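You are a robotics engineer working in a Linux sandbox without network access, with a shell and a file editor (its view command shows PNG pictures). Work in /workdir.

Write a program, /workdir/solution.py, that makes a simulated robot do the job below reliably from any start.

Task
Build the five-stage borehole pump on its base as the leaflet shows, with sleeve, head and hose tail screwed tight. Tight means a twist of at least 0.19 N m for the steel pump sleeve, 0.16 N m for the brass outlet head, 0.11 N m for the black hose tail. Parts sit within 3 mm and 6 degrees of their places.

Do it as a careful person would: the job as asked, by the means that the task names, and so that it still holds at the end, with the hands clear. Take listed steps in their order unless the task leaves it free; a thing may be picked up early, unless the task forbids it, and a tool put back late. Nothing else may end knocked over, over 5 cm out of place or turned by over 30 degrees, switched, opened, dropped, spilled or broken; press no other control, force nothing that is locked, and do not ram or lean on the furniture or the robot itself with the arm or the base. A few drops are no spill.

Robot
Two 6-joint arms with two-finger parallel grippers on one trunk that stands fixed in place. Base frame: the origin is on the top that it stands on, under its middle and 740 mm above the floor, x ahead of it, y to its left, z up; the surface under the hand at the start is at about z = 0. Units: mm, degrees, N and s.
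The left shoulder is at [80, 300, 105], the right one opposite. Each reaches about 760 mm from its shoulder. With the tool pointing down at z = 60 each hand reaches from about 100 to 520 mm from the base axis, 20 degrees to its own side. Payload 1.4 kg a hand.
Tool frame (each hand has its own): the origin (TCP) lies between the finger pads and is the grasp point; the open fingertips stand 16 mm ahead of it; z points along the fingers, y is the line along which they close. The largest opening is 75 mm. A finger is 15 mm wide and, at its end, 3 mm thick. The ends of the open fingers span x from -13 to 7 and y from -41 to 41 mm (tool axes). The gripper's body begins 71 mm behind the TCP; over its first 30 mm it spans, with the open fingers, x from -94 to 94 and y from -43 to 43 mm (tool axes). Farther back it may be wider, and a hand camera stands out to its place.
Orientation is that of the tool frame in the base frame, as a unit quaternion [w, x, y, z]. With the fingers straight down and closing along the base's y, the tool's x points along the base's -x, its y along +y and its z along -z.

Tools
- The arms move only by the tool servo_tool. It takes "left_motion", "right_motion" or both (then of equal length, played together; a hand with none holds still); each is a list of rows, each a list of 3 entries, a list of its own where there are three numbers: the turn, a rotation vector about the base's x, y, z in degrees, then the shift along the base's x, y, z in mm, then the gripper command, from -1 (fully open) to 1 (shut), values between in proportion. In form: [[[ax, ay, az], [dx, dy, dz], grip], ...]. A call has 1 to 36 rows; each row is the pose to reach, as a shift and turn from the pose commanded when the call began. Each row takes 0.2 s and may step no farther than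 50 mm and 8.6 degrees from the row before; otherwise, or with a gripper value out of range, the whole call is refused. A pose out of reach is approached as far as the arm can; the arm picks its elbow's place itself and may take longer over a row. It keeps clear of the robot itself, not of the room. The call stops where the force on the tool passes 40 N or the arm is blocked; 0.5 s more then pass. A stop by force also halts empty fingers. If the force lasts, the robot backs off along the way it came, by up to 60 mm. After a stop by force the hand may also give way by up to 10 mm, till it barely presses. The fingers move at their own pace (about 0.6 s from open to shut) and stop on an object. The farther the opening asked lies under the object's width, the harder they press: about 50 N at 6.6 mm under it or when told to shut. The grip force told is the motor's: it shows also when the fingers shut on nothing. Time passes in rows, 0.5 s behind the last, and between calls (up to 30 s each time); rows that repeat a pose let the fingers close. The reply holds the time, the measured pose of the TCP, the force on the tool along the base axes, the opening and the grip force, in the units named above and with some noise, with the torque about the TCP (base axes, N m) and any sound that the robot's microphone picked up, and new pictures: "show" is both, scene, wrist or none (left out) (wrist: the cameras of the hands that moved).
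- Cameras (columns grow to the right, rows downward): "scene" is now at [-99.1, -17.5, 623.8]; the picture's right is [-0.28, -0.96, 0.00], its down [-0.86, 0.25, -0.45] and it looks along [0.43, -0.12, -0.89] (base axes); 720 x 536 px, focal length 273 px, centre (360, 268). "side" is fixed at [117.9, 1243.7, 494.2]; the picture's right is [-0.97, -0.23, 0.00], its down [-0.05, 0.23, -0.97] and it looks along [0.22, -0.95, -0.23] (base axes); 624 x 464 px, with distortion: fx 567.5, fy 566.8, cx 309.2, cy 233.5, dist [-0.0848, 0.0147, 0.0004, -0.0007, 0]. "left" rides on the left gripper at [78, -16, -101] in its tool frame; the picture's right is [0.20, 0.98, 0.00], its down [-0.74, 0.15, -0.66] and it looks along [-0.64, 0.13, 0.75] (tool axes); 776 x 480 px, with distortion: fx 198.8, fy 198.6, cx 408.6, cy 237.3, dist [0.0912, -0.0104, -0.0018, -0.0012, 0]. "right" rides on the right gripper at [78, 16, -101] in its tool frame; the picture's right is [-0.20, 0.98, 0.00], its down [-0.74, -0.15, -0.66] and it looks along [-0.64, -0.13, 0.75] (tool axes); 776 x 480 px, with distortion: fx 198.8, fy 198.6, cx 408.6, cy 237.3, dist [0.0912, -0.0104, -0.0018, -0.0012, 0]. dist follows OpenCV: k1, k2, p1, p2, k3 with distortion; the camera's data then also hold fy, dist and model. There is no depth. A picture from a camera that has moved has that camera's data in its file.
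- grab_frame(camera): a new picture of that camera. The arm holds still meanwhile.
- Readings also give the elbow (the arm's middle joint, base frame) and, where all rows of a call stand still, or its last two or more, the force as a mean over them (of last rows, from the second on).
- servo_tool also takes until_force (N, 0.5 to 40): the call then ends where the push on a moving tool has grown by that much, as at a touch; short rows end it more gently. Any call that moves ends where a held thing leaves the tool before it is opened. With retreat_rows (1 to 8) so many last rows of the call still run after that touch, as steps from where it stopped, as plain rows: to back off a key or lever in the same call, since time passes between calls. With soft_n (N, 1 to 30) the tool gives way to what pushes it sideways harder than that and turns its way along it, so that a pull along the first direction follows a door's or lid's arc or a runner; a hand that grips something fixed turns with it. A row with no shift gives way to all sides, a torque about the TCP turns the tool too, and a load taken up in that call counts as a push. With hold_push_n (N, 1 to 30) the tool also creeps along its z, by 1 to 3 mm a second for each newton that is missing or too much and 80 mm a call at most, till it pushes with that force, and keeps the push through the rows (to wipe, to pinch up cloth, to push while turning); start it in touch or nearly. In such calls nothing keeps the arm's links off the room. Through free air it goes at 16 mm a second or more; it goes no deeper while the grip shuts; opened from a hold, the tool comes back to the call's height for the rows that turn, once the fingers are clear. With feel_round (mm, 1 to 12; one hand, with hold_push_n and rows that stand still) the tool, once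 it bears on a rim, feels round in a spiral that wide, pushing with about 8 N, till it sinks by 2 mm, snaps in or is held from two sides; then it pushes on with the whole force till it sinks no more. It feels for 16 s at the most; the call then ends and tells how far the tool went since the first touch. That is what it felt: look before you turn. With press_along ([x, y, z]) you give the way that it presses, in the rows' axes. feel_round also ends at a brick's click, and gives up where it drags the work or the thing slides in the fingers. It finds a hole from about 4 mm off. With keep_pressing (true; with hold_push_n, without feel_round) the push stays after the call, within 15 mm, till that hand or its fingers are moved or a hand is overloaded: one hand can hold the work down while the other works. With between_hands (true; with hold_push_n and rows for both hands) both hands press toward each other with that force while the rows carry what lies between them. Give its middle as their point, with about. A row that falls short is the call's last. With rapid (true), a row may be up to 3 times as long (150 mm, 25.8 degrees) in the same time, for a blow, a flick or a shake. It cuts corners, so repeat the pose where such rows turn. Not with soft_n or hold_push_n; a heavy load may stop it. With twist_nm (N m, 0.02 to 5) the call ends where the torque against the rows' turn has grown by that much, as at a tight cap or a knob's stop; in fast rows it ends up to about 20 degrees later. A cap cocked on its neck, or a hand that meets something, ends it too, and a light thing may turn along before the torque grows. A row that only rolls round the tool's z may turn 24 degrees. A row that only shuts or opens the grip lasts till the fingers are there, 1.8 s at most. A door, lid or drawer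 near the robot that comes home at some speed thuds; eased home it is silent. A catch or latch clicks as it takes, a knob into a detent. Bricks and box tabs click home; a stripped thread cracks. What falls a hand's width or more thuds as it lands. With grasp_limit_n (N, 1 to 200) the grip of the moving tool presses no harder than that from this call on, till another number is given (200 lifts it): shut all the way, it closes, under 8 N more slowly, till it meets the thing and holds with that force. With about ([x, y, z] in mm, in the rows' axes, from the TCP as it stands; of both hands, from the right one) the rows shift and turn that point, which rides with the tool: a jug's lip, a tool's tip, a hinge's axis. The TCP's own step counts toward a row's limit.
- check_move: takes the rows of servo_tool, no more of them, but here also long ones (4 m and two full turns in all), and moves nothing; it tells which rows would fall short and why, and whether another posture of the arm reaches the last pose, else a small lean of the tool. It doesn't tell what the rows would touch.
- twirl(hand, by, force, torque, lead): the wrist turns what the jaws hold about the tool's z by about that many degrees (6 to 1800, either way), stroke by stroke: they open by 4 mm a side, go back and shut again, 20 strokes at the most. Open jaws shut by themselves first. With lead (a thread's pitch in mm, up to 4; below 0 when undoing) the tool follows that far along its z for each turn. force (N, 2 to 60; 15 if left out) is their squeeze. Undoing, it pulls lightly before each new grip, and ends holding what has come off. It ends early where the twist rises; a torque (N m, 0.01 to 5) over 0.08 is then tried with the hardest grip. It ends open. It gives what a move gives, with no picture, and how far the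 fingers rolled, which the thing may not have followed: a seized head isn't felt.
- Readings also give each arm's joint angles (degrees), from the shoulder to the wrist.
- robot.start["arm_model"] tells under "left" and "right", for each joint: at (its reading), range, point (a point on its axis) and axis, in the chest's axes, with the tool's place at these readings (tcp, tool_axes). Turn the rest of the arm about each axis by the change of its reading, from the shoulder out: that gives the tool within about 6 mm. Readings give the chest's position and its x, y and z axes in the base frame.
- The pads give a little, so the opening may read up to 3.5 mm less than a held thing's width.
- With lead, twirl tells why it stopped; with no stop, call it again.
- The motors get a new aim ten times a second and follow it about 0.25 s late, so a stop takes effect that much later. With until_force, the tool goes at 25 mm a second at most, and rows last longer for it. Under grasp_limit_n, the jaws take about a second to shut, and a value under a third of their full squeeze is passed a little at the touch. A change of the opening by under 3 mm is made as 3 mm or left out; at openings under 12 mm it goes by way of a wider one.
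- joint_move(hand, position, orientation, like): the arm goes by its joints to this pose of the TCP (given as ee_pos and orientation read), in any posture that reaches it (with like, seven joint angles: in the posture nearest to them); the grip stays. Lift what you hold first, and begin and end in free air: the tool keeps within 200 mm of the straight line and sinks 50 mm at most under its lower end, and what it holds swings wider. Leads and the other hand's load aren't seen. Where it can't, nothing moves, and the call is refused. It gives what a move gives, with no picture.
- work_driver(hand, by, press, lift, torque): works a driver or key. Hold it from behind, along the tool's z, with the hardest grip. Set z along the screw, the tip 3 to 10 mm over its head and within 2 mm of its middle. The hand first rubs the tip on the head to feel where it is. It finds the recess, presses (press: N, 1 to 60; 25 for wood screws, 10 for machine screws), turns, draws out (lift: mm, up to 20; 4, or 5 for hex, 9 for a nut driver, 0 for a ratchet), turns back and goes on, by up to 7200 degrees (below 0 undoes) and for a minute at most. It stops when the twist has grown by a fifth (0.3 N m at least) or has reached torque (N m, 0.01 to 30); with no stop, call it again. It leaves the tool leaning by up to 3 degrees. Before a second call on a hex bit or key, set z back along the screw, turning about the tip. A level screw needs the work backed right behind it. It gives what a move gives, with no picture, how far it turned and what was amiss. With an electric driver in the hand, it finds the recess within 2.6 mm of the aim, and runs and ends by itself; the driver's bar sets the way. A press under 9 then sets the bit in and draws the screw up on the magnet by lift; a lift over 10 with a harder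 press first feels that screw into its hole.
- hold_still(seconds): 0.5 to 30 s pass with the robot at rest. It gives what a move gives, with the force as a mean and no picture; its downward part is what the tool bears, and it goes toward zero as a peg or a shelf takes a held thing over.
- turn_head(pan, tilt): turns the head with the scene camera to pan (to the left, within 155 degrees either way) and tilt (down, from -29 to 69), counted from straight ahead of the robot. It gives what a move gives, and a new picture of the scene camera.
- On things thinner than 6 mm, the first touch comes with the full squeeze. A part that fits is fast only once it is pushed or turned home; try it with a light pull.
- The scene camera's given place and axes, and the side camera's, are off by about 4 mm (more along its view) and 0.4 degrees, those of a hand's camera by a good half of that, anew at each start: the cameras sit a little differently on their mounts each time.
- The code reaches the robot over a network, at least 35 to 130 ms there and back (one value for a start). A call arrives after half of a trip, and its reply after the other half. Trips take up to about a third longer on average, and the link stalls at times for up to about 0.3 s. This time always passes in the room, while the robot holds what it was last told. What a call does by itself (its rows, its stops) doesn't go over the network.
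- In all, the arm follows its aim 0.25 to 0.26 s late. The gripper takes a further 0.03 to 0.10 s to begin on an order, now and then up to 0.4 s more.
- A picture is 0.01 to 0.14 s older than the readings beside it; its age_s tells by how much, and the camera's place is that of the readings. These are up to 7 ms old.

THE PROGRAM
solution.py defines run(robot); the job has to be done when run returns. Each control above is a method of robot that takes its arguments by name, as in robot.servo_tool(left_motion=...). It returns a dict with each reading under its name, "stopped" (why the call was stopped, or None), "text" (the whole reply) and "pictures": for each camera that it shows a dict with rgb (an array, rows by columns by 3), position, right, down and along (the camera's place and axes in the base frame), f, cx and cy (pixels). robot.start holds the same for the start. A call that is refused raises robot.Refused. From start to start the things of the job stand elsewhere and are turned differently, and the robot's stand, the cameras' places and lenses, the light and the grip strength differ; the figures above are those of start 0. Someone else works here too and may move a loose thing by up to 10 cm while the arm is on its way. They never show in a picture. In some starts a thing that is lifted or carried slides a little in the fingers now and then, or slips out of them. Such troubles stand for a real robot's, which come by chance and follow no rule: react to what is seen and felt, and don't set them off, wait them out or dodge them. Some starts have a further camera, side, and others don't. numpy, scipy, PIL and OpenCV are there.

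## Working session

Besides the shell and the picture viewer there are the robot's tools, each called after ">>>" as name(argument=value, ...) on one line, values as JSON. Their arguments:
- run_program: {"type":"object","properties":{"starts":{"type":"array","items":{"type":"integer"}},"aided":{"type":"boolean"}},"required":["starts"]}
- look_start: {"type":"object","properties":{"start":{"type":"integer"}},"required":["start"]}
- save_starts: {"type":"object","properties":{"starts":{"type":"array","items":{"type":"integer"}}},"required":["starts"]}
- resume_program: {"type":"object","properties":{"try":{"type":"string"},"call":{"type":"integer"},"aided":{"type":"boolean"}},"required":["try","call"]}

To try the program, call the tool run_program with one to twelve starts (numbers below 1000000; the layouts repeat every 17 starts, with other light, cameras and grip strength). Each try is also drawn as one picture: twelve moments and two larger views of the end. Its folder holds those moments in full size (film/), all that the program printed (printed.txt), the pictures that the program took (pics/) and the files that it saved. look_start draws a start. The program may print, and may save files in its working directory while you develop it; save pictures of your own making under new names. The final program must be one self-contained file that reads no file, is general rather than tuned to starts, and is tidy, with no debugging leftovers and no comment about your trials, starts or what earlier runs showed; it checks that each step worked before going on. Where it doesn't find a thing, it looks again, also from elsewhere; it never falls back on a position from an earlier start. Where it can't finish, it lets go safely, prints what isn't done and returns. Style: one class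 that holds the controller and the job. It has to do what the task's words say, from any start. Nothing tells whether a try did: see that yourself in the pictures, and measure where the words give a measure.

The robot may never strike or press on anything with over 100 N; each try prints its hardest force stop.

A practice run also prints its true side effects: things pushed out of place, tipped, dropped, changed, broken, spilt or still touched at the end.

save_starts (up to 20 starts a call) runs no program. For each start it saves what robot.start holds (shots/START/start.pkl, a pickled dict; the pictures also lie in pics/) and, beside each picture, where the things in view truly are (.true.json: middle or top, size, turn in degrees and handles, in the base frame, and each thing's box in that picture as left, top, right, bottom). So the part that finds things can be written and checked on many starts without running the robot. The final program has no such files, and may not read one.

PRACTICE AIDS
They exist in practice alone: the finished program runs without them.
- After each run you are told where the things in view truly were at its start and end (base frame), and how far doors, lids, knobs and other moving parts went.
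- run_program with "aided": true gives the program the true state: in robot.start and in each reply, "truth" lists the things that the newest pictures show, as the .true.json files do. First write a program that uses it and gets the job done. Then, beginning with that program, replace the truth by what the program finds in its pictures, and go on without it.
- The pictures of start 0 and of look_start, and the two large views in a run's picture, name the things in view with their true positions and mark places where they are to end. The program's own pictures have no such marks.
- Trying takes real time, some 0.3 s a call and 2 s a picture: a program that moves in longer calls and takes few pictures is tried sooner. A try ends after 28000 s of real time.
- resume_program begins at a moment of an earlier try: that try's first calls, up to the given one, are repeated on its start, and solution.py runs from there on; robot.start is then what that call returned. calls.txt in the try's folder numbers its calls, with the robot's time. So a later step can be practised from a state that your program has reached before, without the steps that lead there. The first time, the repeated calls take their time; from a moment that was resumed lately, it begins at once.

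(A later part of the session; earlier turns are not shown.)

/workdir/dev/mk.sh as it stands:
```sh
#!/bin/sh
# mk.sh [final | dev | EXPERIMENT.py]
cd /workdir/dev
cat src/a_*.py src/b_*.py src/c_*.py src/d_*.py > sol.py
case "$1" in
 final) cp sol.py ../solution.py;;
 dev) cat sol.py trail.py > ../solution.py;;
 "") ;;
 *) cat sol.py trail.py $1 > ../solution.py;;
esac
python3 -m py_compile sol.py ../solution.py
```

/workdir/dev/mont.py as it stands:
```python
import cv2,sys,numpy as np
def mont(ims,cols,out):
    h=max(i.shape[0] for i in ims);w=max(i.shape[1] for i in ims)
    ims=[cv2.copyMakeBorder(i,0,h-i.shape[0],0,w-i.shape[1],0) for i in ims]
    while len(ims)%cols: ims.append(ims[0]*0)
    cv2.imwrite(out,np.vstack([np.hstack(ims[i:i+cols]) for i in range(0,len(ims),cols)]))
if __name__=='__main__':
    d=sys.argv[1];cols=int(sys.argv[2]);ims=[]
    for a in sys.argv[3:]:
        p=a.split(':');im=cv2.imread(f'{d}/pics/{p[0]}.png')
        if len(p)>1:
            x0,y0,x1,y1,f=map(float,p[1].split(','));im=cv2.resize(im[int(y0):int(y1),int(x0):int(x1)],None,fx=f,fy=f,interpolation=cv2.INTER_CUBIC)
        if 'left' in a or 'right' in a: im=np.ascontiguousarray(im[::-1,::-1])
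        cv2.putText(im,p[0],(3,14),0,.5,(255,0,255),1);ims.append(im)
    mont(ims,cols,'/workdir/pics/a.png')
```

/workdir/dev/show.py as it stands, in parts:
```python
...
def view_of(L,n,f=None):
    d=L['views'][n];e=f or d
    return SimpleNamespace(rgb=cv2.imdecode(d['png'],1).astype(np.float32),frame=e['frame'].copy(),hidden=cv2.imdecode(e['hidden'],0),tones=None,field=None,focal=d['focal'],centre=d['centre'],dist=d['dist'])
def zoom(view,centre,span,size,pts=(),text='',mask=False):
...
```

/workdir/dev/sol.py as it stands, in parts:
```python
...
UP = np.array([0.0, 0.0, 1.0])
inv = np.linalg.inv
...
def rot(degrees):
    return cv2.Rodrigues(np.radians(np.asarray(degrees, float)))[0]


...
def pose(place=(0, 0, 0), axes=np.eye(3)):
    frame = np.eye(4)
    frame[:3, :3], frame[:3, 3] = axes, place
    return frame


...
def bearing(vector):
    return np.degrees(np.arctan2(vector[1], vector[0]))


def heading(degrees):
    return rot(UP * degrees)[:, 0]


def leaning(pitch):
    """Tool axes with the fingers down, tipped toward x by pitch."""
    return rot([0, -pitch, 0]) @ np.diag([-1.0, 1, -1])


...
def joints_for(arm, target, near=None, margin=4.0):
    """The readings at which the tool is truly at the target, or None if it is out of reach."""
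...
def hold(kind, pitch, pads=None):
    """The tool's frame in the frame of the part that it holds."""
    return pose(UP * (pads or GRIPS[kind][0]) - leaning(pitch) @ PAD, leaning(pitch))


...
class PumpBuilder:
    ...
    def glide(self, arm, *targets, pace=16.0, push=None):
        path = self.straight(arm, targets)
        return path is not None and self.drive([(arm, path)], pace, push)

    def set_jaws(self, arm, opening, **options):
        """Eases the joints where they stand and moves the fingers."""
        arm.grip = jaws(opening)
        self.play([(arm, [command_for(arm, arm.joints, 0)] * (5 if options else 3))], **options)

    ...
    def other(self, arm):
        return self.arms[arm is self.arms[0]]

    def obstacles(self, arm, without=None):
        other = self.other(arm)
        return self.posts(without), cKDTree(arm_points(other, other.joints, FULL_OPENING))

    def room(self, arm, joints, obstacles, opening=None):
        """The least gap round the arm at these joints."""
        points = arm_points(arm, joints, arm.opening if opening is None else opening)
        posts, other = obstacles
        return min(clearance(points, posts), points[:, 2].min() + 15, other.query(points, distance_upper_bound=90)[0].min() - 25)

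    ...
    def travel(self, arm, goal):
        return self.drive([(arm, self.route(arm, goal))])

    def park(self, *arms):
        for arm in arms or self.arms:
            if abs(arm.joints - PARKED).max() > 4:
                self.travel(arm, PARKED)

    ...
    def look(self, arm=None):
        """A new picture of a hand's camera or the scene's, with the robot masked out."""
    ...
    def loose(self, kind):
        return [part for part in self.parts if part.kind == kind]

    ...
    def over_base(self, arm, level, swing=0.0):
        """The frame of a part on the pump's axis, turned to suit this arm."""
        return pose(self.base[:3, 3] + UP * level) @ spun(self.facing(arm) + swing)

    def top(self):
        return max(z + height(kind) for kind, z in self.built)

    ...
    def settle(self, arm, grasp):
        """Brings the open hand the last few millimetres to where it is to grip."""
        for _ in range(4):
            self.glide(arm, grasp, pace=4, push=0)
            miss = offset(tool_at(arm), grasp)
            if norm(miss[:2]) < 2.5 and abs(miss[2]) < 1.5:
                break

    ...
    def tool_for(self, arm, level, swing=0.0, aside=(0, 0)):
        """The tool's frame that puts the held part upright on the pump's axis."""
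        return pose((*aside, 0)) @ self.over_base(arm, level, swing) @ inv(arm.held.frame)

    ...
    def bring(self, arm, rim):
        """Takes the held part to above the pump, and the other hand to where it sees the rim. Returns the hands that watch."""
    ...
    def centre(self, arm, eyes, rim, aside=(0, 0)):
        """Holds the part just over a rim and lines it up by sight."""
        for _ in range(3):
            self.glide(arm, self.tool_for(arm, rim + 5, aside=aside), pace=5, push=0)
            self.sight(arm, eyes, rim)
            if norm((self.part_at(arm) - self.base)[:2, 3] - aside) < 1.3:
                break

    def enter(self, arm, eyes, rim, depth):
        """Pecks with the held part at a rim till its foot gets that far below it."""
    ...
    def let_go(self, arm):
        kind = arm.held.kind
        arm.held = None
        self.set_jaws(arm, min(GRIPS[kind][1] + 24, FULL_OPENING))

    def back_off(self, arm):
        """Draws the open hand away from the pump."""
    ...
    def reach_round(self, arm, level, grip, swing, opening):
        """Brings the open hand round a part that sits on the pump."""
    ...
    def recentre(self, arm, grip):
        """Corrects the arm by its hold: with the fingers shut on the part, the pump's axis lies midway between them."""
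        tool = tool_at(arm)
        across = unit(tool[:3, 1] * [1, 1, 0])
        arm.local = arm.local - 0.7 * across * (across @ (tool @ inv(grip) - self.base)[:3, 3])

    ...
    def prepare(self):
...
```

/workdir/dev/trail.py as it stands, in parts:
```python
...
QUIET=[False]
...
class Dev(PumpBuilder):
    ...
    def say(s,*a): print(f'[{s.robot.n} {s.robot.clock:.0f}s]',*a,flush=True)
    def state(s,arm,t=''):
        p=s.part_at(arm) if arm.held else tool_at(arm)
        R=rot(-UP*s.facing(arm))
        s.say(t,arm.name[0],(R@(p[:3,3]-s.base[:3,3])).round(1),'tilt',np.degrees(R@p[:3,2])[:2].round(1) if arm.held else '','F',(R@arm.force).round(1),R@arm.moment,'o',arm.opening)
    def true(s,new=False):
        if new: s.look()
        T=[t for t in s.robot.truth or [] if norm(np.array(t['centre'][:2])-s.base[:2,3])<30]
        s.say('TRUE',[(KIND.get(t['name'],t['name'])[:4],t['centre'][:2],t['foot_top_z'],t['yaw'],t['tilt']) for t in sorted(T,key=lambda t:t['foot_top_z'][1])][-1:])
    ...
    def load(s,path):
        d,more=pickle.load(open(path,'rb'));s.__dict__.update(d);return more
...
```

View /workdir/pics/a.png

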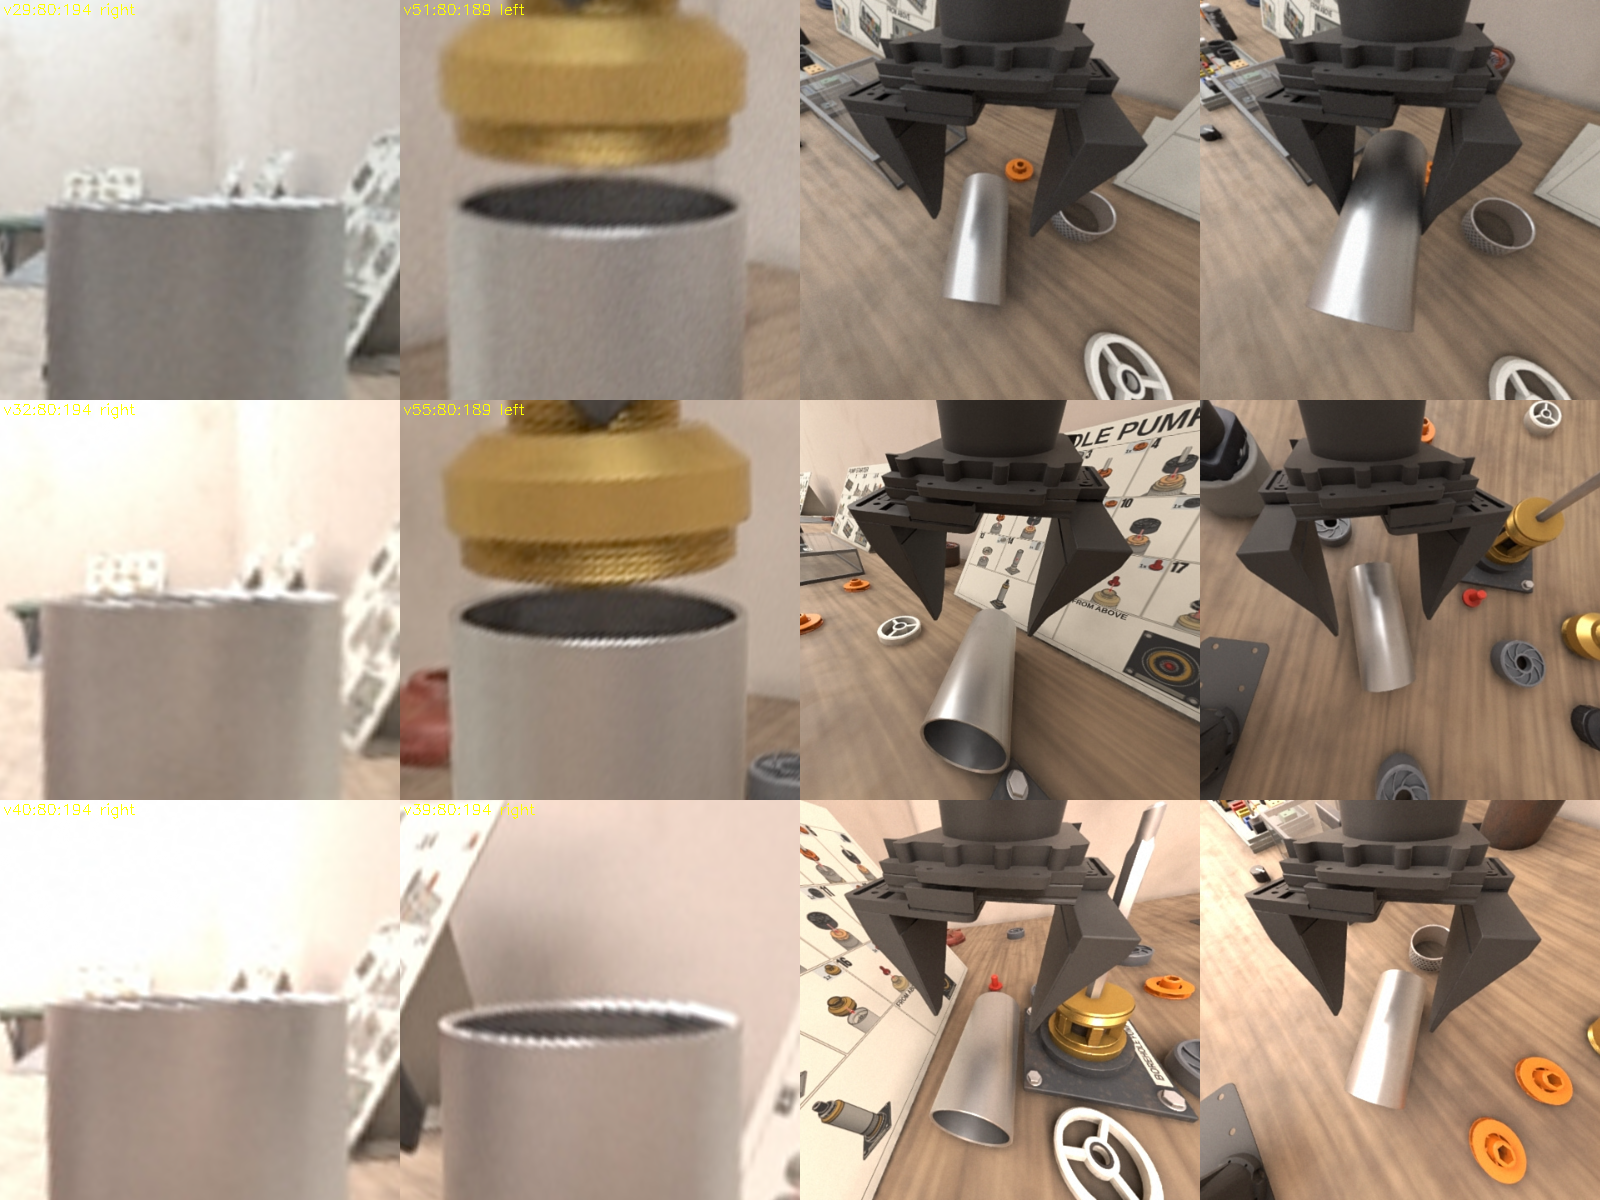

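```bash
cd /workdir/runs; for r in 019 020 021; do echo "## $r"; grep -v "sight\|find" ${r}_start10/out.txt | grep -A22 "pick head" | cut -c1-170 | head -30; done; head -20 021_start10/out.txt | cut -c1-170; cat ../dev/x10.py
```

```text
## 019
[89 1176s] == pick head right 44 27 [ 566. -320.] up 1.42
[91 1180s] PICK FAILED 74.8
[93 1184s] == pick head right 44 29 [ 599. -263.] up 1.41
[99 1194s]   glide r [-122.4 -382.7   38.9] tilt  F [-0.1 -0.1  0.4] [ 0.05  0.   -0.02] o 52.8
[101 1197s]   glide r [-125.4 -383.6   -1.5] tilt [ 1.5 -0.1] F [-0.7  0.7 -5.6] [-0.01 -0.01  0.02] o 33.1
[109 1209s] kept over
[110 1212s]   glide r [ -0.2  -1.1 189.3] tilt [ 0.5 -0.2] F [ 2.2 -0.1 -1.4] [-0.01  0.02 -0.04] o 33.0
[112 1212s] TRUE [('head', [371.0, 79.0], [192.0, 231.0], -23.0, 1)]
[113 1215s]   glide r [  0.5   1.2 184.6] tilt [-1.3 -0.3] F [-0.   1.3  0.1] [-0.    0.08 -0.04] o 33.0
[114 1215s] TRUE [('head', [371.0, 79.0], [186.0, 226.0], -23.0, 1)]
[117 1219s] TRUE [('head', [369.0, 80.0], [181.0, 219.0], -23.0, 0)]
[119 1219s] kept head_on
[129 1242s]   stroke 0.28 sq 22 tw 0.07 [ -2.4  -2.2 181.5] ([370.0, 80.0], [181.0, 219.0], -121.0, 0)
[135 1256s]   stroke 0.56 sq 22 tw 0.05 [ -2.3  -3.3 181.6] ([370.0, 80.0], [181.0, 219.0], 140.0, 0)
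[141 1271s]   stroke 0.83 sq 22 tw 0.05 [ -2.7  -3.5 181.7] ([370.0, 81.0], [181.0, 219.0], 45.0, 0)
[147 1286s]   stroke 1.11 sq 22 tw 0.07 [ -2.6  -2.7 181.5] ([370.0, 81.0], [181.0, 219.0], -45.0, 0)
[153 1301s]   stroke 1.39 sq 22 tw 0.10 [ -1.8  -2.1 181.7] ([370.0, 81.0], [181.0, 219.0], -136.0, 0)
[159 1315s]   stroke 1.67 sq 22 tw 0.11 [ -2.2  -2.3 181.6] ([370.0, 81.0], [181.0, 219.0], 134.0, 0)
[165 1330s]   stroke 1.94 sq 22 tw 0.13 [ -2.4  -2.6 181.9] ([370.0, 81.0], [181.0, 219.0], 44.0, 0)
[171 1345s]   stroke 2.22 sq 22 tw 0.03 [ -2.4  -3.4 181.7] ([370.0, 81.0], [181.0, 219.0], -48.0, 0)
[177 1359s]   stroke 2.50 sq 22 tw 0.13 [ -1.3  -2.7 181.5] ([370.0, 81.0], [181.0, 219.0], -148.0, 0)
[183 1374s]   stroke 2.78 sq 22 tw 0.07 [ -2.3  -2.7 181.3] ([370.0, 81.0], [181.0, 219.0], 119.0, 0)
[189 1389s]   stroke 3.06 sq 22 tw 0.12 [ -2.4  -4.4 181.9] ([370.0, 81.0], [181.0, 219.0], 28.0, 0)
[195 1403s]   stroke 3.33 sq 22 tw 0.09 [ -2.6  -4.6 181.7] ([370.0, 81.0], [181.0, 219.0], -72.0, 0)
[201 1418s]   stroke 3.61 sq 25 tw 0.07 [ -2.4  -4.2 181.7] ([370.0, 81.0], [181.0, 219.0], -164.0, 0)
## 020
## 021
[3 5s] [('steel pump sleeve', [582.0, 451.0, 30.0], [60.0, 60.0, 127.0], -86.0, 90)]
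real 20 cpu 4
def experiment(s):
    QUIET[0]=True;s.jpg=0
    s.drive([(arm, [PARKED]) for arm in s.arms])
    s.call("turn_head", pan=0, tilt=40);v=s.look()
    T={t['name']:t for t in s.robot.truth};s.say([ (n,t['centre'],t['size'],t['yaw'],t['tilt']) for n,t in T.items() if 'leaf' in n or 'sleeve' in n])
    s.base=find_base(v);s.survey()
    c=np.array([665.,123,133])
    a=s.arms[0 if c[1]>0 else 1]
    for dy,z in((0,190),(0,120),(-80,110),(80,110)):
        for p in (40,50,60):
            j=joints_for(a,pose([c[0]-105,c[1]+dy,z],rot(UP*-8)@leaning(p)))
            if j is not None: s.travel(a,j);s.look(a);break
    s.park()
    t=T['steel pump sleeve'];c=np.array(t['centre'])*[1,1,0]
    a=s.arms[0 if c[1]>0 else 1]
    for az in (t['yaw'],t['yaw']+180):
        for da in (0,25,-25,45,-45):
            j=joints_for(a,pose(c-70*heading(az+da)+UP*110,rot(UP*(az+da))@leaning(25)))
            if j is not None and s.room(a,j,s.obstacles(a))>20: s.travel(a,j);s.look(a);s.say('end',az,da);break
```

```bash
cd /workdir/runs; grep "kept" 023_start2/out.txt; cd ../dev
cat > x13.py <<'E'
def experiment(s):
    QUIET[0]=True;m=s.load('/workdir/runs/023_start2/state_13held.pkl');a=s.arms[m['arm']=='right'];s.verbose=0
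    rim=s.top();eyes=s.bring(a,rim);w=s.other(a)
    def t(tag): s.state(a,tag);s.look(w);s.true(0,'head')
    s.centre(a,eyes,rim);t('centred')
    for z in (187,185,183,181):
        s.glide(a,s.tool_for(a,z),pace=3,push=0);t(f'z{z}')
    for k,(z,sw,aside) in enumerate([(180,-10,(1.5,0)),(180,-20,(0,1.5)),(179,-10,(-1.5,0)),(179,0,(0,-1.5)),(178,15,(0,0)),(177,-25,(0,0))]):
        s.glide(a,s.tool_for(a,z,sw,aside),pace=5,push=0);t(f'z{z} sw{sw}')
    for z in (182,184,186,188,190,187,185,183,181,178):
        s.glide(a,s.tool_for(a,z,-25),pace=3,push=0);t(f'z{z}')
E
./mk.sh x13.py
```

```text
[32 69s] kept prep
[57 127s] kept 12held
[79 157s] kept 12
[204 377s] kept 12s
[213 396s] kept 13held
[238 427s] kept 13
[645 1009s] kept 13s
```

>>> resume_program(try="023_start2", call=213, aided=true)

```text
start 2: the program ran to its end; ended at 461 s after 58 calls; force stops 0; side effects: bore head is still touched; picture: runs/024_start2/film.png
truly, at the start (base frame, mm): strainer ring middle [576.0, 360.0, 15.0], turned 161.0 degrees; orange stage impeller middle [291.0, 51.0, 9.0], turned 86.0 degrees; grey diffuser middle [133.0, -34.0, 10.0], turned 129.0 degrees; orange stage impeller middle [239.0, 161.0, 9.0], turned -136.0 degrees; grey diffuser middle [220.0, 22.0, 10.0], turned 4.0 degrees; orange stage impeller middle [447.0, 434.0, 9.0], turned -129.0 degrees; grey diffuser middle [269.0, -322.0, 10.0], turned -27.0 degrees; orange stage impeller middle [165.0, 228.0, 9.0], turned -177.0 degrees; grey diffuser middle [401.0, -176.0, 10.0], turned -44.0 degrees; orange stage impeller middle [355.0, 341.0, 9.0], turned 2.0 degrees; grey diffuser middle [467.0, -441.0, 10.0], turned -140.0 degrees; white bearing spider middle [438.0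, 235.0, 6.0], turned -152.0 degrees; red check valve middle [345.0, -99.0, 13.0], turned 158.0 degrees; steel pump sleeve middle [456.0, 92.0, 30.0], turned 29.0 degrees; brass outlet head middle [498.0, -126.0, 19.0], turned -112.0 degrees; black hose tail middle [492.0, -233.0, 23.0], turned -129.0 degrees
truly, at the end (base frame, mm): strainer ring middle [576.0, 360.0, 15.0], turned 161.0 degrees; orange stage impeller middle [291.0, 51.0, 9.0], turned 86.0 degrees; grey diffuser middle [133.0, -34.0, 10.0], turned 129.0 degrees; orange stage impeller middle [239.0, 161.0, 9.0], turned -136.0 degrees; grey diffuser middle [220.0, 22.0, 10.0], turned 4.0 degrees; orange stage impeller middle [447.0, 434.0, 9.0], turned -129.0 degrees; grey diffuser middle [269.0, -322.0, 10.0], turned -27.0 degrees; orange stage impeller middle [165.0, 228.0, 9.0], turned -177.0 degrees; grey diffuser middle [401.0, -176.0, 10.0], turned -44.0 degrees; orange stage impeller middle [355.0, 341.0, 9.0], turned 2.0 degrees; grey diffuser middle [467.0, -441.0, 10.0], turned -140.0 degrees; white bearing spider middle [438.0, 235.0, 6.0], turned -152.0 degrees; red check valve middle [345.0, -99.0, 13.0], turned 158.0 degrees; steel pump sleeve middle [370.0, -20.0, 126.0], turned -144.0 degrees; brass outlet head middle [371.0, -20.0, 206.0], turned -114.0 degrees; black hose tail middle [492.0, -233.0, 23.0], turned -129.0 degrees
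```

```bash
cd /workdir/runs; cut -c1-150 024_start2/out.txt
```

```text
[7 406s]   sight True [-0.8  3.4 -2.6] held [27.5  0.  33.1] -45.1
[10 408s]   sight True [-0.9  3.3 -3.3] held [27.   0.  33.4] -45.5
[13 411s]   sight True [-0.8  3.1 -3.1] held [27.   0.  33.4] -45.4
[16 413s]   sight True [-1.   2.5 -3.2] held [27.1  0.  33.3] -45.2
[16 413s] centred r [ -0.1   0.1 191.9] tilt [-0.2 -0.1] F [ 0.5  0.7 -2.3] [-0.01  0.04 -0.03] o 33.2
[17 413s] TRUE []
[18 415s] z187 r [  1.8   0.3 190.5] tilt [-0.5  0. ] F [ 1.6 -0.2 -2.5] [-0.02  0.03  0.01] o 33.2
[19 415s] TRUE []
[20 417s] z185 r [  2.1  -0.7 189.1] tilt [-0.6  0. ] F [ 0.5  0.4 -2.3] [-0.01  0.05  0.01] o 33.2
[21 417s] TRUE []
[22 418s] z183 r [  4.7  -0.5 187.3] tilt [-1.   0.2] F [ 0.2 -0.8 -0.5] [-0.02  0.03 -0.01] o 33.2
[23 418s] TRUE [('head', [374.0, -18.0], [188.0, 228.0], -89.0, 1)]
[24 420s] z181 r [  1.8  -0.4 186.7] tilt [-1.   0.1] F [ 0.3 -0.3 -1.7] [ 0.02  0.06 -0.04] o 33.2
[25 420s] TRUE [('head', [372.0, -20.0], [188.0, 227.0], -89.0, 1)]
[26 423s] z180 sw-10 r [  2.5   1.6 186.1] tilt [-1.2 -0.3] F [-3.4  0.1 -1.9] [0.01 0.   0.06] o 33.2
[27 423s] TRUE [('head', [371.0, -18.0], [187.0, 227.0], -98.0, 2)]
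[28 426s] z180 sw-20 r [  1.8   1.5 186.4] tilt [-0.7 -0.1] F [-2.7 -0.3 -3.5] [0.03 0.   0.03] o 33.2
[29 426s] TRUE [('head', [371.0, -18.0], [188.0, 227.0], -109.0, 1)]
[30 429s] z179 sw-10 r [  5.1  -0.1 187.3] tilt [-1.8  0.4] F [ 1.6  0.1 -0.9] [ 0.03  0.04 -0.02] o 33.2
[31 429s] TRUE [('head', [373.0, -16.0], [188.0, 229.0], -99.0, 2)]
[32 432s] z179 sw0 r [  2.   -2.9 186.7] tilt [-1.3  0.6] F [ 0.3 -0.4 -2.1] [-0.08 -0.02 -0.03] o 33.2
[33 432s] TRUE [('head', [373.0, -20.0], [188.0, 228.0], -89.0, 2)]
[34 437s] z178 sw15 r [  2.   -1.  186.1] tilt [-1.5  0.1] F [-2.5  1.2 -3.9] [-0.01 -0.01 -0.04] o 33.2
[35 437s] TRUE [('head', [372.0, -20.0], [187.0, 227.0], -74.0, 1)]
[37 447s] z177 sw-25 r [  7.5  -0.2 187. ] tilt [-2.3  0.1] F [-1.8 -0.  -4. ] [ 0.02 -0.05  0.05] o 33.2
[38 447s] TRUE [('head', [376.0, -16.0], [187.0, 229.0], -114.0, 3)]
[39 448s] z182 r [  3.8  -1.1 186.8] tilt [-1.3 -0. ] F [-1.  -0.5 -5.1] [-0.01 -0.04 -0.01] o 33.2
[40 448s] TRUE [('head', [373.0, -18.0], [187.0, 228.0], -114.0, 2)]
[41 450s] z184 r [  1.6  -1.5 186.6] tilt [-0.7  0.1] F [-1.4  0.5 -5.6] [ 0.02  0.02 -0.03] o 33.2
[42 450s] TRUE [('head', [372.0, -19.0], [188.0, 227.0], -114.0, 1)]
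[43 452s] z186 r [  1.6  -1.  188.2] tilt [-0.2  0.1] F [-2.5  0.1 -4.7] [-0.02  0.03  0.01] o 33.2
[44 452s] TRUE [('head', [372.0, -19.0], [190.0, 229.0], -114.0, 1)]
[45 453s] z188 r [  0.   -1.6 189.2] tilt [-0.1  0. ] F [ 1.   1.1 -2.8] [-0.01  0.01  0.02] o 33.2
[46 453s] TRUE [('head', [371.0, -20.0], [191.0, 230.0], -114.0, 1)]
[47 454s] z190 r [  0.4  -0.2 192.1] tilt [-0.3  0.1] F [-1.3 -0.6 -4.5] [ 0.03 -0.04  0.01] o 33.2
[48 454s] TRUE [('head', [371.0, -19.0], [193.0, 232.0], -114.0, 1)]
[49 455s] z187 r [  2.   -0.4 187.2] tilt [-0.4  0.1] F [ 1.   0.5 -2.3] [-0.    0.06  0.01] o 33.2
[50 455s] TRUE [('head', [372.0, -18.0], [188.0, 228.0], -114.0, 1)]
[51 456s] z185 r [  0.7  -1.3 187.4] tilt [-0.4  0.2] F [ 1.8 -0.1 -2.4] [ 0.01 -0.01  0.01] o 33.2
[52 456s] TRUE [('head', [372.0, -19.0], [188.0, 228.0], -114.0, 1)]
[53 458s] z183 r [  0.8  -1.1 186. ] tilt [-0.4  0.2] F [ 0.3  0.7 -0.3] [-0.01  0.04 -0.01] o 33.2
[54 458s] TRUE [('head', [371.0, -19.0], [187.0, 226.0], -114.0, 1)]
[55 459s] z181 r [  0.8  -0.8 185.8] tilt [-0.5  0.2] F [-0.8 -0.1  0.6] [-0.02  0.06  0.  ] o 33.2
[56 459s] TRUE [('head', [371.0, -19.0], [187.0, 226.0], -114.0, 1)]
[57 460s] z178 r [  0.9  -0.6 185.3] tilt [-0.9  0.1] F [-1.4  0.3  1.5] [-0.02  0.05 -0.03] o 33.2
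[58 460s] TRUE [('head', [371.0, -20.0], [186.0, 227.0], -114.0, 2)]
real 102 cpu 6
```

```bash
cd /workdir/dev; cat > x13.py <<'E'
def experiment(s):
    QUIET[0]=True;m=s.load('/workdir/runs/023_start2/state_13held.pkl');a=s.arms[m['arm']=='right'];s.verbose=0
    rim=s.top();eyes=s.bring(a,rim);w=s.other(a)
    def t(tag): s.state(a,tag);s.look();s.true(0,'head')
    s.enter(a,eyes,rim,1.2);t('entered')
    s.let_go(a);t('let go');s.back_off(a);s.park(w)
    grip=hold('head',46,23)
    s.reach_round(a,180,grip,0,75);s.settle(a,s.over_base(a,180)@grip);s.set_jaws(a,0);s.recentre(a,grip)
    a.held=SimpleNamespace(kind='head',width=a.opening,frame=inv(grip));t('gripped')
    for z,sw in ((181,-6),(182,0),(183,-6),(184,0),(185,-6),(186,0),(187,-6),(186,0),(185,-6),(184,-12),(183,-18),(182,-24),(180,-30),(177,-40)):
        s.glide(a,s.tool_for(a,z,sw),pace=8,push=0);t(f'z{z}')
    s.let_go(a);t('let go')
E
./mk.sh x13.py
```

```text
(no output)
```

>>> resume_program(try="023_start2", call=213, aided=true)

```text
start 2: the program ran to its end; ended at 454 s after 55 calls; force stops 0; side effects: bore head is still touched; picture: runs/025_start2/film.png
truly, at the start (base frame, mm): strainer ring middle [576.0, 360.0, 15.0], turned 161.0 degrees; orange stage impeller middle [291.0, 51.0, 9.0], turned 86.0 degrees; grey diffuser middle [133.0, -34.0, 10.0], turned 129.0 degrees; orange stage impeller middle [239.0, 161.0, 9.0], turned -136.0 degrees; grey diffuser middle [220.0, 22.0, 10.0], turned 4.0 degrees; orange stage impeller middle [447.0, 434.0, 9.0], turned -129.0 degrees; grey diffuser middle [269.0, -322.0, 10.0], turned -27.0 degrees; orange stage impeller middle [165.0, 228.0, 9.0], turned -177.0 degrees; grey diffuser middle [401.0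, -176.0, 10.0], turned -44.0 degrees; orange stage impeller middle [355.0, 341.0, 9.0], turned 2.0 degrees; grey diffuser middle [467.0, -441.0, 10.0], turned -140.0 degrees; white bearing spider middle [438.0, 235.0, 6.0], turned -152.0 degrees; red check valve middle [345.0, -99.0, 13.0], turned 158.0 degrees; steel pump sleeve middle [456.0, 92.0, 30.0], turned 29.0 degrees; brass outlet head middle [498.0, -126.0, 19.0], turned -112.0 degrees; black hose tail middle [492.0, -233.0, 23.0], turned -129.0 degrees
truly, at the end (base frame, mm): strainer ring middle [576.0, 360.0, 15.0], turned 161.0 degrees; orange stage impeller middle [291.0, 51.0, 9.0], turned 86.0 degrees; grey diffuser middle [133.0, -34.0, 10.0], turned 129.0 degrees; orange stage impeller middle [239.0, 161.0, 9.0], turned -136.0 degrees; grey diffuser middle [220.0, 22.0, 10.0], turned 4.0 degrees; orange stage impeller middle [447.0, 434.0, 9.0], turned -129.0 degrees; grey diffuser middle [269.0, -322.0, 10.0], turned -27.0 degrees; orange stage impeller middle [165.0, 228.0, 9.0], turned -177.0 degrees; grey diffuser middle [401.0, -176.0, 10.0], turned -44.0 degrees; orange stage impeller middle [355.0, 341.0, 9.0], turned 2.0 degrees; grey diffuser middle [467.0, -441.0, 10.0], turned -140.0 degrees; white bearing spider middle [438.0, 235.0, 6.0], turned -152.0 degrees; red check valve middle [345.0, -99.0, 13.0], turned 158.0 degrees; steel pump sleeve middle [370.0, -20.0, 126.0], turned -144.0 degrees; brass outlet head middle [370.0, -20.0, 201.0], turned -129.0 degrees; black hose tail middle [492.0, -233.0, 23.0], turned -129.0 degrees
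```

```bash
cd /workdir/runs; grep -v sight 025_start2/out.txt | cut -c1-130 | paste - - | sed 's/\[[0-9]* [0-9]*s\]//g'
```

```text
   enter True rim 187.5 r [  0.7   0.6 185.5] tilt [-1.4 -0. ] F [ 0.4  0.7 -1.1] [-0.03  0.06 -0.05] o 33.2	 entered r [  0.7   0.6 185.5] tilt [-1.4 -0. ] F [ 0.4  0.7 -1.1] [-0.03  0.06 -0.05] o 33.2
 TRUE [('head', [371.0, -20.0], [186.0, 226.0], -89.0, 1)]	 let go r [ -0.8  -0.8 234. ] tilt  F [ 0.7  0.7 -0.1] [-0.03 -0.04 -0.01] o 57.2
 TRUE [('head', [369.0, -20.0], [181.0, 219.0], -90.0, 0)]	 gripped r [  0.8  -0.3 180.9] tilt [ 0.  -0.1] F [0.3 0.  0.1] [ 0.04 -0.03  0.01] o 59.1
 TRUE [('head', [370.0, -21.0], [181.0, 220.0], -89.0, 0)]	 z181 r [  1.2  -0.1 182.3] tilt [-0.4 -0. ] F [ 0.1 -0.2 -3.2] [-0.01 -0.01  0.  ] o 59.1
 TRUE [('head', [370.0, -21.0], [182.0, 220.0], -95.0, 0)]	 z182 r [  1.4  -0.6 183. ] tilt [-0.4  0.2] F [-0.5  0.3 -3.2] [ 0.01  0.01 -0.05] o 59.1
 TRUE [('head', [370.0, -19.0], [182.0, 221.0], -89.0, 1)]	 z183 r [  1.8   0.1 185.7] tilt [-0.6 -0.2] F [-1.1 -0.3 -5. ] [ 0.01 -0.01  0.03] o 59.1
 TRUE [('head', [370.0, -20.0], [185.0, 224.0], -95.0, 1)]	 z184 r [  1.2  -0.6 185.1] tilt [-0.3 -0.1] F [ 0.   0.6 -4.5] [-0.01 -0.02 -0.02] o 59.1
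 TRUE [('head', [369.0, -20.0], [185.0, 223.0], -89.0, 0)]	 z185 r [  0.9  -0.  187.5] tilt [-0.6 -0.1] F [-0.7 -0.3 -4.9] [ 0.02 -0.03  0.03] o 59.1
 TRUE [('head', [370.0, -21.0], [187.0, 225.0], -95.0, 1)]	 z186 r [  1.8  -0.9 189.7] tilt [-0.6  0.2] F [-1.1  0.3 -3.8] [-0.01  0.02 -0.07] o 59.1
 TRUE [('head', [370.0, -19.0], [189.0, 228.0], -89.0, 1)]	 z187 r [  0.9   0.1 186.6] tilt [-0.  -0.4] F [ 0.   0.6 -3.4] [0.02 0.01 0.04] o 59.1
 TRUE [('head', [370.0, -21.0], [187.0, 225.0], -95.0, 0)]	 z186 r [  2.1  -0.4 191.4] tilt [-1.1 -0. ] F [ 1.7  0.6 -1.3] [ 0.01  0.07 -0.02] o 59.1
 TRUE [('head', [369.0, -19.0], [190.0, 229.0], -89.0, 1)]	 z185 r [  2.2  -0.2 190. ] tilt [-1.  -0.1] F [ 0.5 -1.  -2.3] [ 0.02 -0.01  0.  ] o 59.1
 TRUE [('head', [371.0, -20.0], [189.0, 229.0], -95.0, 1)]	 z184 r [  0.8   0.4 184.1] tilt [-0.2 -0.1] F [-1.1 -0.  -3.6] [ 0.02 -0.03  0.08] o 59.1
 TRUE [('head', [370.0, -20.0], [184.0, 222.0], -101.0, 0)]	 z183 r [  1.1  -0.4 185. ] tilt [-0.3 -0.1] F [-1.2 -1.  -4.8] [0.01 0.   0.  ] o 59.1
 TRUE [('head', [370.0, -20.0], [185.0, 223.0], -107.0, 1)]	 z182 r [  1.   -0.7 184.6] tilt [-0.6 -0. ] F [-1.4 -0.9 -4.5] [ 0.03 -0.01  0.03] o 59.1
 TRUE [('head', [370.0, -20.0], [184.0, 223.0], -113.0, 1)]	 z180 r [  0.8  -0.5 182.1] tilt [-0.2 -0. ] F [-1.6 -1.2 -4.4] [0.01 0.01 0.  ] o 59.1
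 TRUE [('head', [370.0, -20.0], [182.0, 220.0], -119.0, 1)]	 z177 r [  1.1  -0.8 181.7] tilt [-0.4  0. ] F [-1.3 -0.6 -3.8] [0.08 0.02 0.03] o 59.1
 TRUE [('head', [370.0, -20.0], [181.0, 220.0], -129.0, 0)]	 let go r [ -3.3   1.7 210.7] tilt  F [ 0.7  0.3 -1.1] [ 0.06  0.01 -0.03] o 59.4
 TRUE [('head', [370.0, -20.0], [181.0, 220.0], -129.0, 0)]	real 89 cpu 5
```

```bash
cd /workdir/dev
cat > x14.py <<'E'
def peek(s,a,c):
    n=0
    for back,up,p,sw in ((70,70,38,0),(50,45,38,0),(80,30,44,0),(65,8,50,0),(50,45,42,35),(50,45,42,-35),(45,75,26,0)):
        az=bearing(c-a.points[0])+sw
        for more in(0,6,12):
            R=rot(UP*az)@leaning(p+more);cam=c-back*heading(az)+UP*up
            j=joints_for(a,pose(cam-R@a.mount[:3,3],R))
            if j is not None and s.room(a,j,s.obstacles(a),75)>5:
                s.travel(a,j);v=s.look(a);s.say('view',v.no,back,up,p+more,c.round(1));break
def experiment(s):
    QUIET[0]=True
    if hasattr(s,'arms'):
        s.prepare();s.jpg=0;p=s.loose('sleeve')[0];a=s.arms[0];a.grip=-1;peek(s,a,p.frame[:3,3]+UP*127)
    else:
        m=s.load('/workdir/runs/023_start2/state_13held.pkl');s.jpg=0;s.park();a=s.arms[0];a.grip=-1;peek(s,a,s.base[:3,3]+UP*187.5)
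E
./mk.sh x14.py
```

```text
(no output)
```

>>> resume_program(try="023_start2", call=213)

```text
start 2: the program ran to its end; ended at 418 s after 15 calls; force stops 0; side effects: bore head is still touched; picture: runs/026_start2/film.png
truly, at the start (base frame, mm): strainer ring middle [576.0, 360.0, 15.0], turned 161.0 degrees; orange stage impeller middle [291.0, 51.0, 9.0], turned 86.0 degrees; grey diffuser middle [133.0, -34.0, 10.0], turned 129.0 degrees; orange stage impeller middle [239.0, 161.0, 9.0], turned -136.0 degrees; grey diffuser middle [220.0, 22.0, 10.0], turned 4.0 degrees; orange stage impeller middle [447.0, 434.0, 9.0], turned -129.0 degrees; grey diffuser middle [269.0, -322.0, 10.0], turned -27.0 degrees; orange stage impeller middle [165.0, 228.0, 9.0], turned -177.0 degrees; grey diffuser middle [401.0, -176.0, 10.0], turned -44.0 degrees; orange stage impeller middle [355.0, 341.0, 9.0], turned 2.0 degrees; grey diffuser middle [467.0, -441.0, 10.0], turned -140.0 degrees; white bearing spider middle [438.0, 235.0, 6.0], turned -152.0 degrees; red check valve middle [345.0, -99.0, 13.0], turned 158.0 degrees; steel pump sleeve middle [456.0, 92.0, 30.0], turned 29.0 degrees; brass outlet head middle [498.0, -126.0, 19.0], turned -112.0 degrees; black hose tail middle [492.0, -233.0, 23.0], turned -129.0 degrees
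truly, at the end (base frame, mm):
```

>>> run_program(starts=[4], aided=true)

```text
start 4: the program ran to its end; ended at 87 s after 46 calls; force stops 0; side effects: none; picture: runs/027_start4/film.png
truly, at the start (base frame, mm): strainer ring middle [409.0, 316.0, 15.0], turned -162.0 degrees; orange stage impeller middle [578.0, 189.0, 9.0], turned -116.0 degrees; grey diffuser middle [217.0, -202.0, 10.0], turned 84.0 degrees; orange stage impeller middle [180.0, 165.0, 9.0], turned 54.0 degrees; grey diffuser middle [273.0, -349.0, 10.0], turned 25.0 degrees; orange stage impeller middle [296.0, 116.0, 9.0], turned 118.0 degrees; grey diffuser middle [414.0, -220.0, 10.0], turned 155.0 degrees; orange stage impeller middle [374.0, 198.0, 9.0], turned -33.0 degrees; grey diffuser middle [473.0, -93.0, 10.0], turned 120.0 degrees; orange stage impeller middle [407.0, 126.0, 9.0], turned 164.0 degrees; grey diffuser middle [408.0, -475.0, 10.0], turned 143.0 degrees; white bearing spider middle [285.0, -21.0, 6.0], turned -96.0 degrees; red check valve middle [162.0, -434.0, 13.0], turned 41.0 degrees; steel pump sleeve middle [398.0, 28.0, 64.0], turned -76.0 degrees; brass outlet head middle [444.0, -318.0, 19.0], turned 27.0 degrees; black hose tail middle [497.0, -464.0, 23.0], turned -48.0 degrees
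truly, at the end (base frame, mm): strainer ring middle [409.0, 316.0, 15.0], turned -162.0 degrees; orange stage impeller middle [578.0, 189.0, 9.0], turned -116.0 degrees; grey diffuser middle [217.0, -202.0, 10.0], turned 84.0 degrees; orange stage impeller middle [180.0, 165.0, 9.0], turned 54.0 degrees; grey diffuser middle [273.0, -349.0, 10.0], turned 25.0 degrees; orange stage impeller middle [296.0, 116.0, 9.0], turned 118.0 degrees; grey diffuser middle [414.0, -220.0, 10.0], turned 155.0 degrees; orange stage impeller middle [374.0, 198.0, 9.0], turned -33.0 degrees; grey diffuser middle [473.0, -93.0, 10.0], turned 120.0 degrees; orange stage impeller middle [407.0, 126.0, 9.0], turned 164.0 degrees; grey diffuser middle [408.0, -475.0, 10.0], turned 143.0 degrees; white bearing spider middle [285.0, -21.0, 6.0], turned -96.0 degrees; red check valve middle [162.0, -434.0, 13.0], turned 41.0 degrees; steel pump sleeve middle [398.0, 28.0, 64.0], turned -76.0 degrees; brass outlet head middle [444.0, -318.0, 19.0], turned 27.0 degrees; black hose tail middle [497.0, -464.0, 23.0], turned -48.0 degrees
```

```bash
cd /workdir/runs; cat 026_start2/out.txt 027_start4/out.txt
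```

```text
[3 405s] view 0 70 70 38 [365.8 -18.8 187.5]
[5 406s] view 1 50 45 38 [365.8 -18.8 187.5]
[7 408s] view 2 80 30 44 [365.8 -18.8 187.5]
[9 410s] view 3 65 8 50 [365.8 -18.8 187.5]
[11 412s] view 4 50 45 42 [365.8 -18.8 187.5]
[13 415s] view 5 50 45 42 [365.8 -18.8 187.5]
[15 418s] view 6 45 75 38 [365.8 -18.8 187.5]
real 29 cpu 1
[34 73s] view 16 70 70 38 [400.5  30.3 127. ]
[36 74s] view 17 50 45 38 [400.5  30.3 127. ]
[38 76s] view 18 80 30 44 [400.5  30.3 127. ]
[40 78s] view 19 65 8 50 [400.5  30.3 127. ]
[42 81s] view 20 50 45 42 [400.5  30.3 127. ]
[44 84s] view 21 50 45 42 [400.5  30.3 127. ]
[46 87s] view 22 45 75 26 [400.5  30.3 127. ]
real 97 cpu 25
```

```bash
cd /workdir/dev; cat > t33.py <<'E'
from show import *
ims=[]
for run,ns in (('026_start2',[1,2,3]),('027_start4',[17,18,19])):
    L=load(run)
    for n in ns:
        im=view_of(L,n).rgb[::-1,::-1,::-1].astype(np.uint8)
        c=np.array([365.8,-18.8,187.5]) if run[2]=='6' else np.array([400.5,30.3,127])
        ims.append(zoom(view_of(L,n),c,85,560,(),f'{run} {n}'))
mont(ims,3,'/workdir/pics/a.png')
E
python3 t33.py
```

```text
(no output)
```

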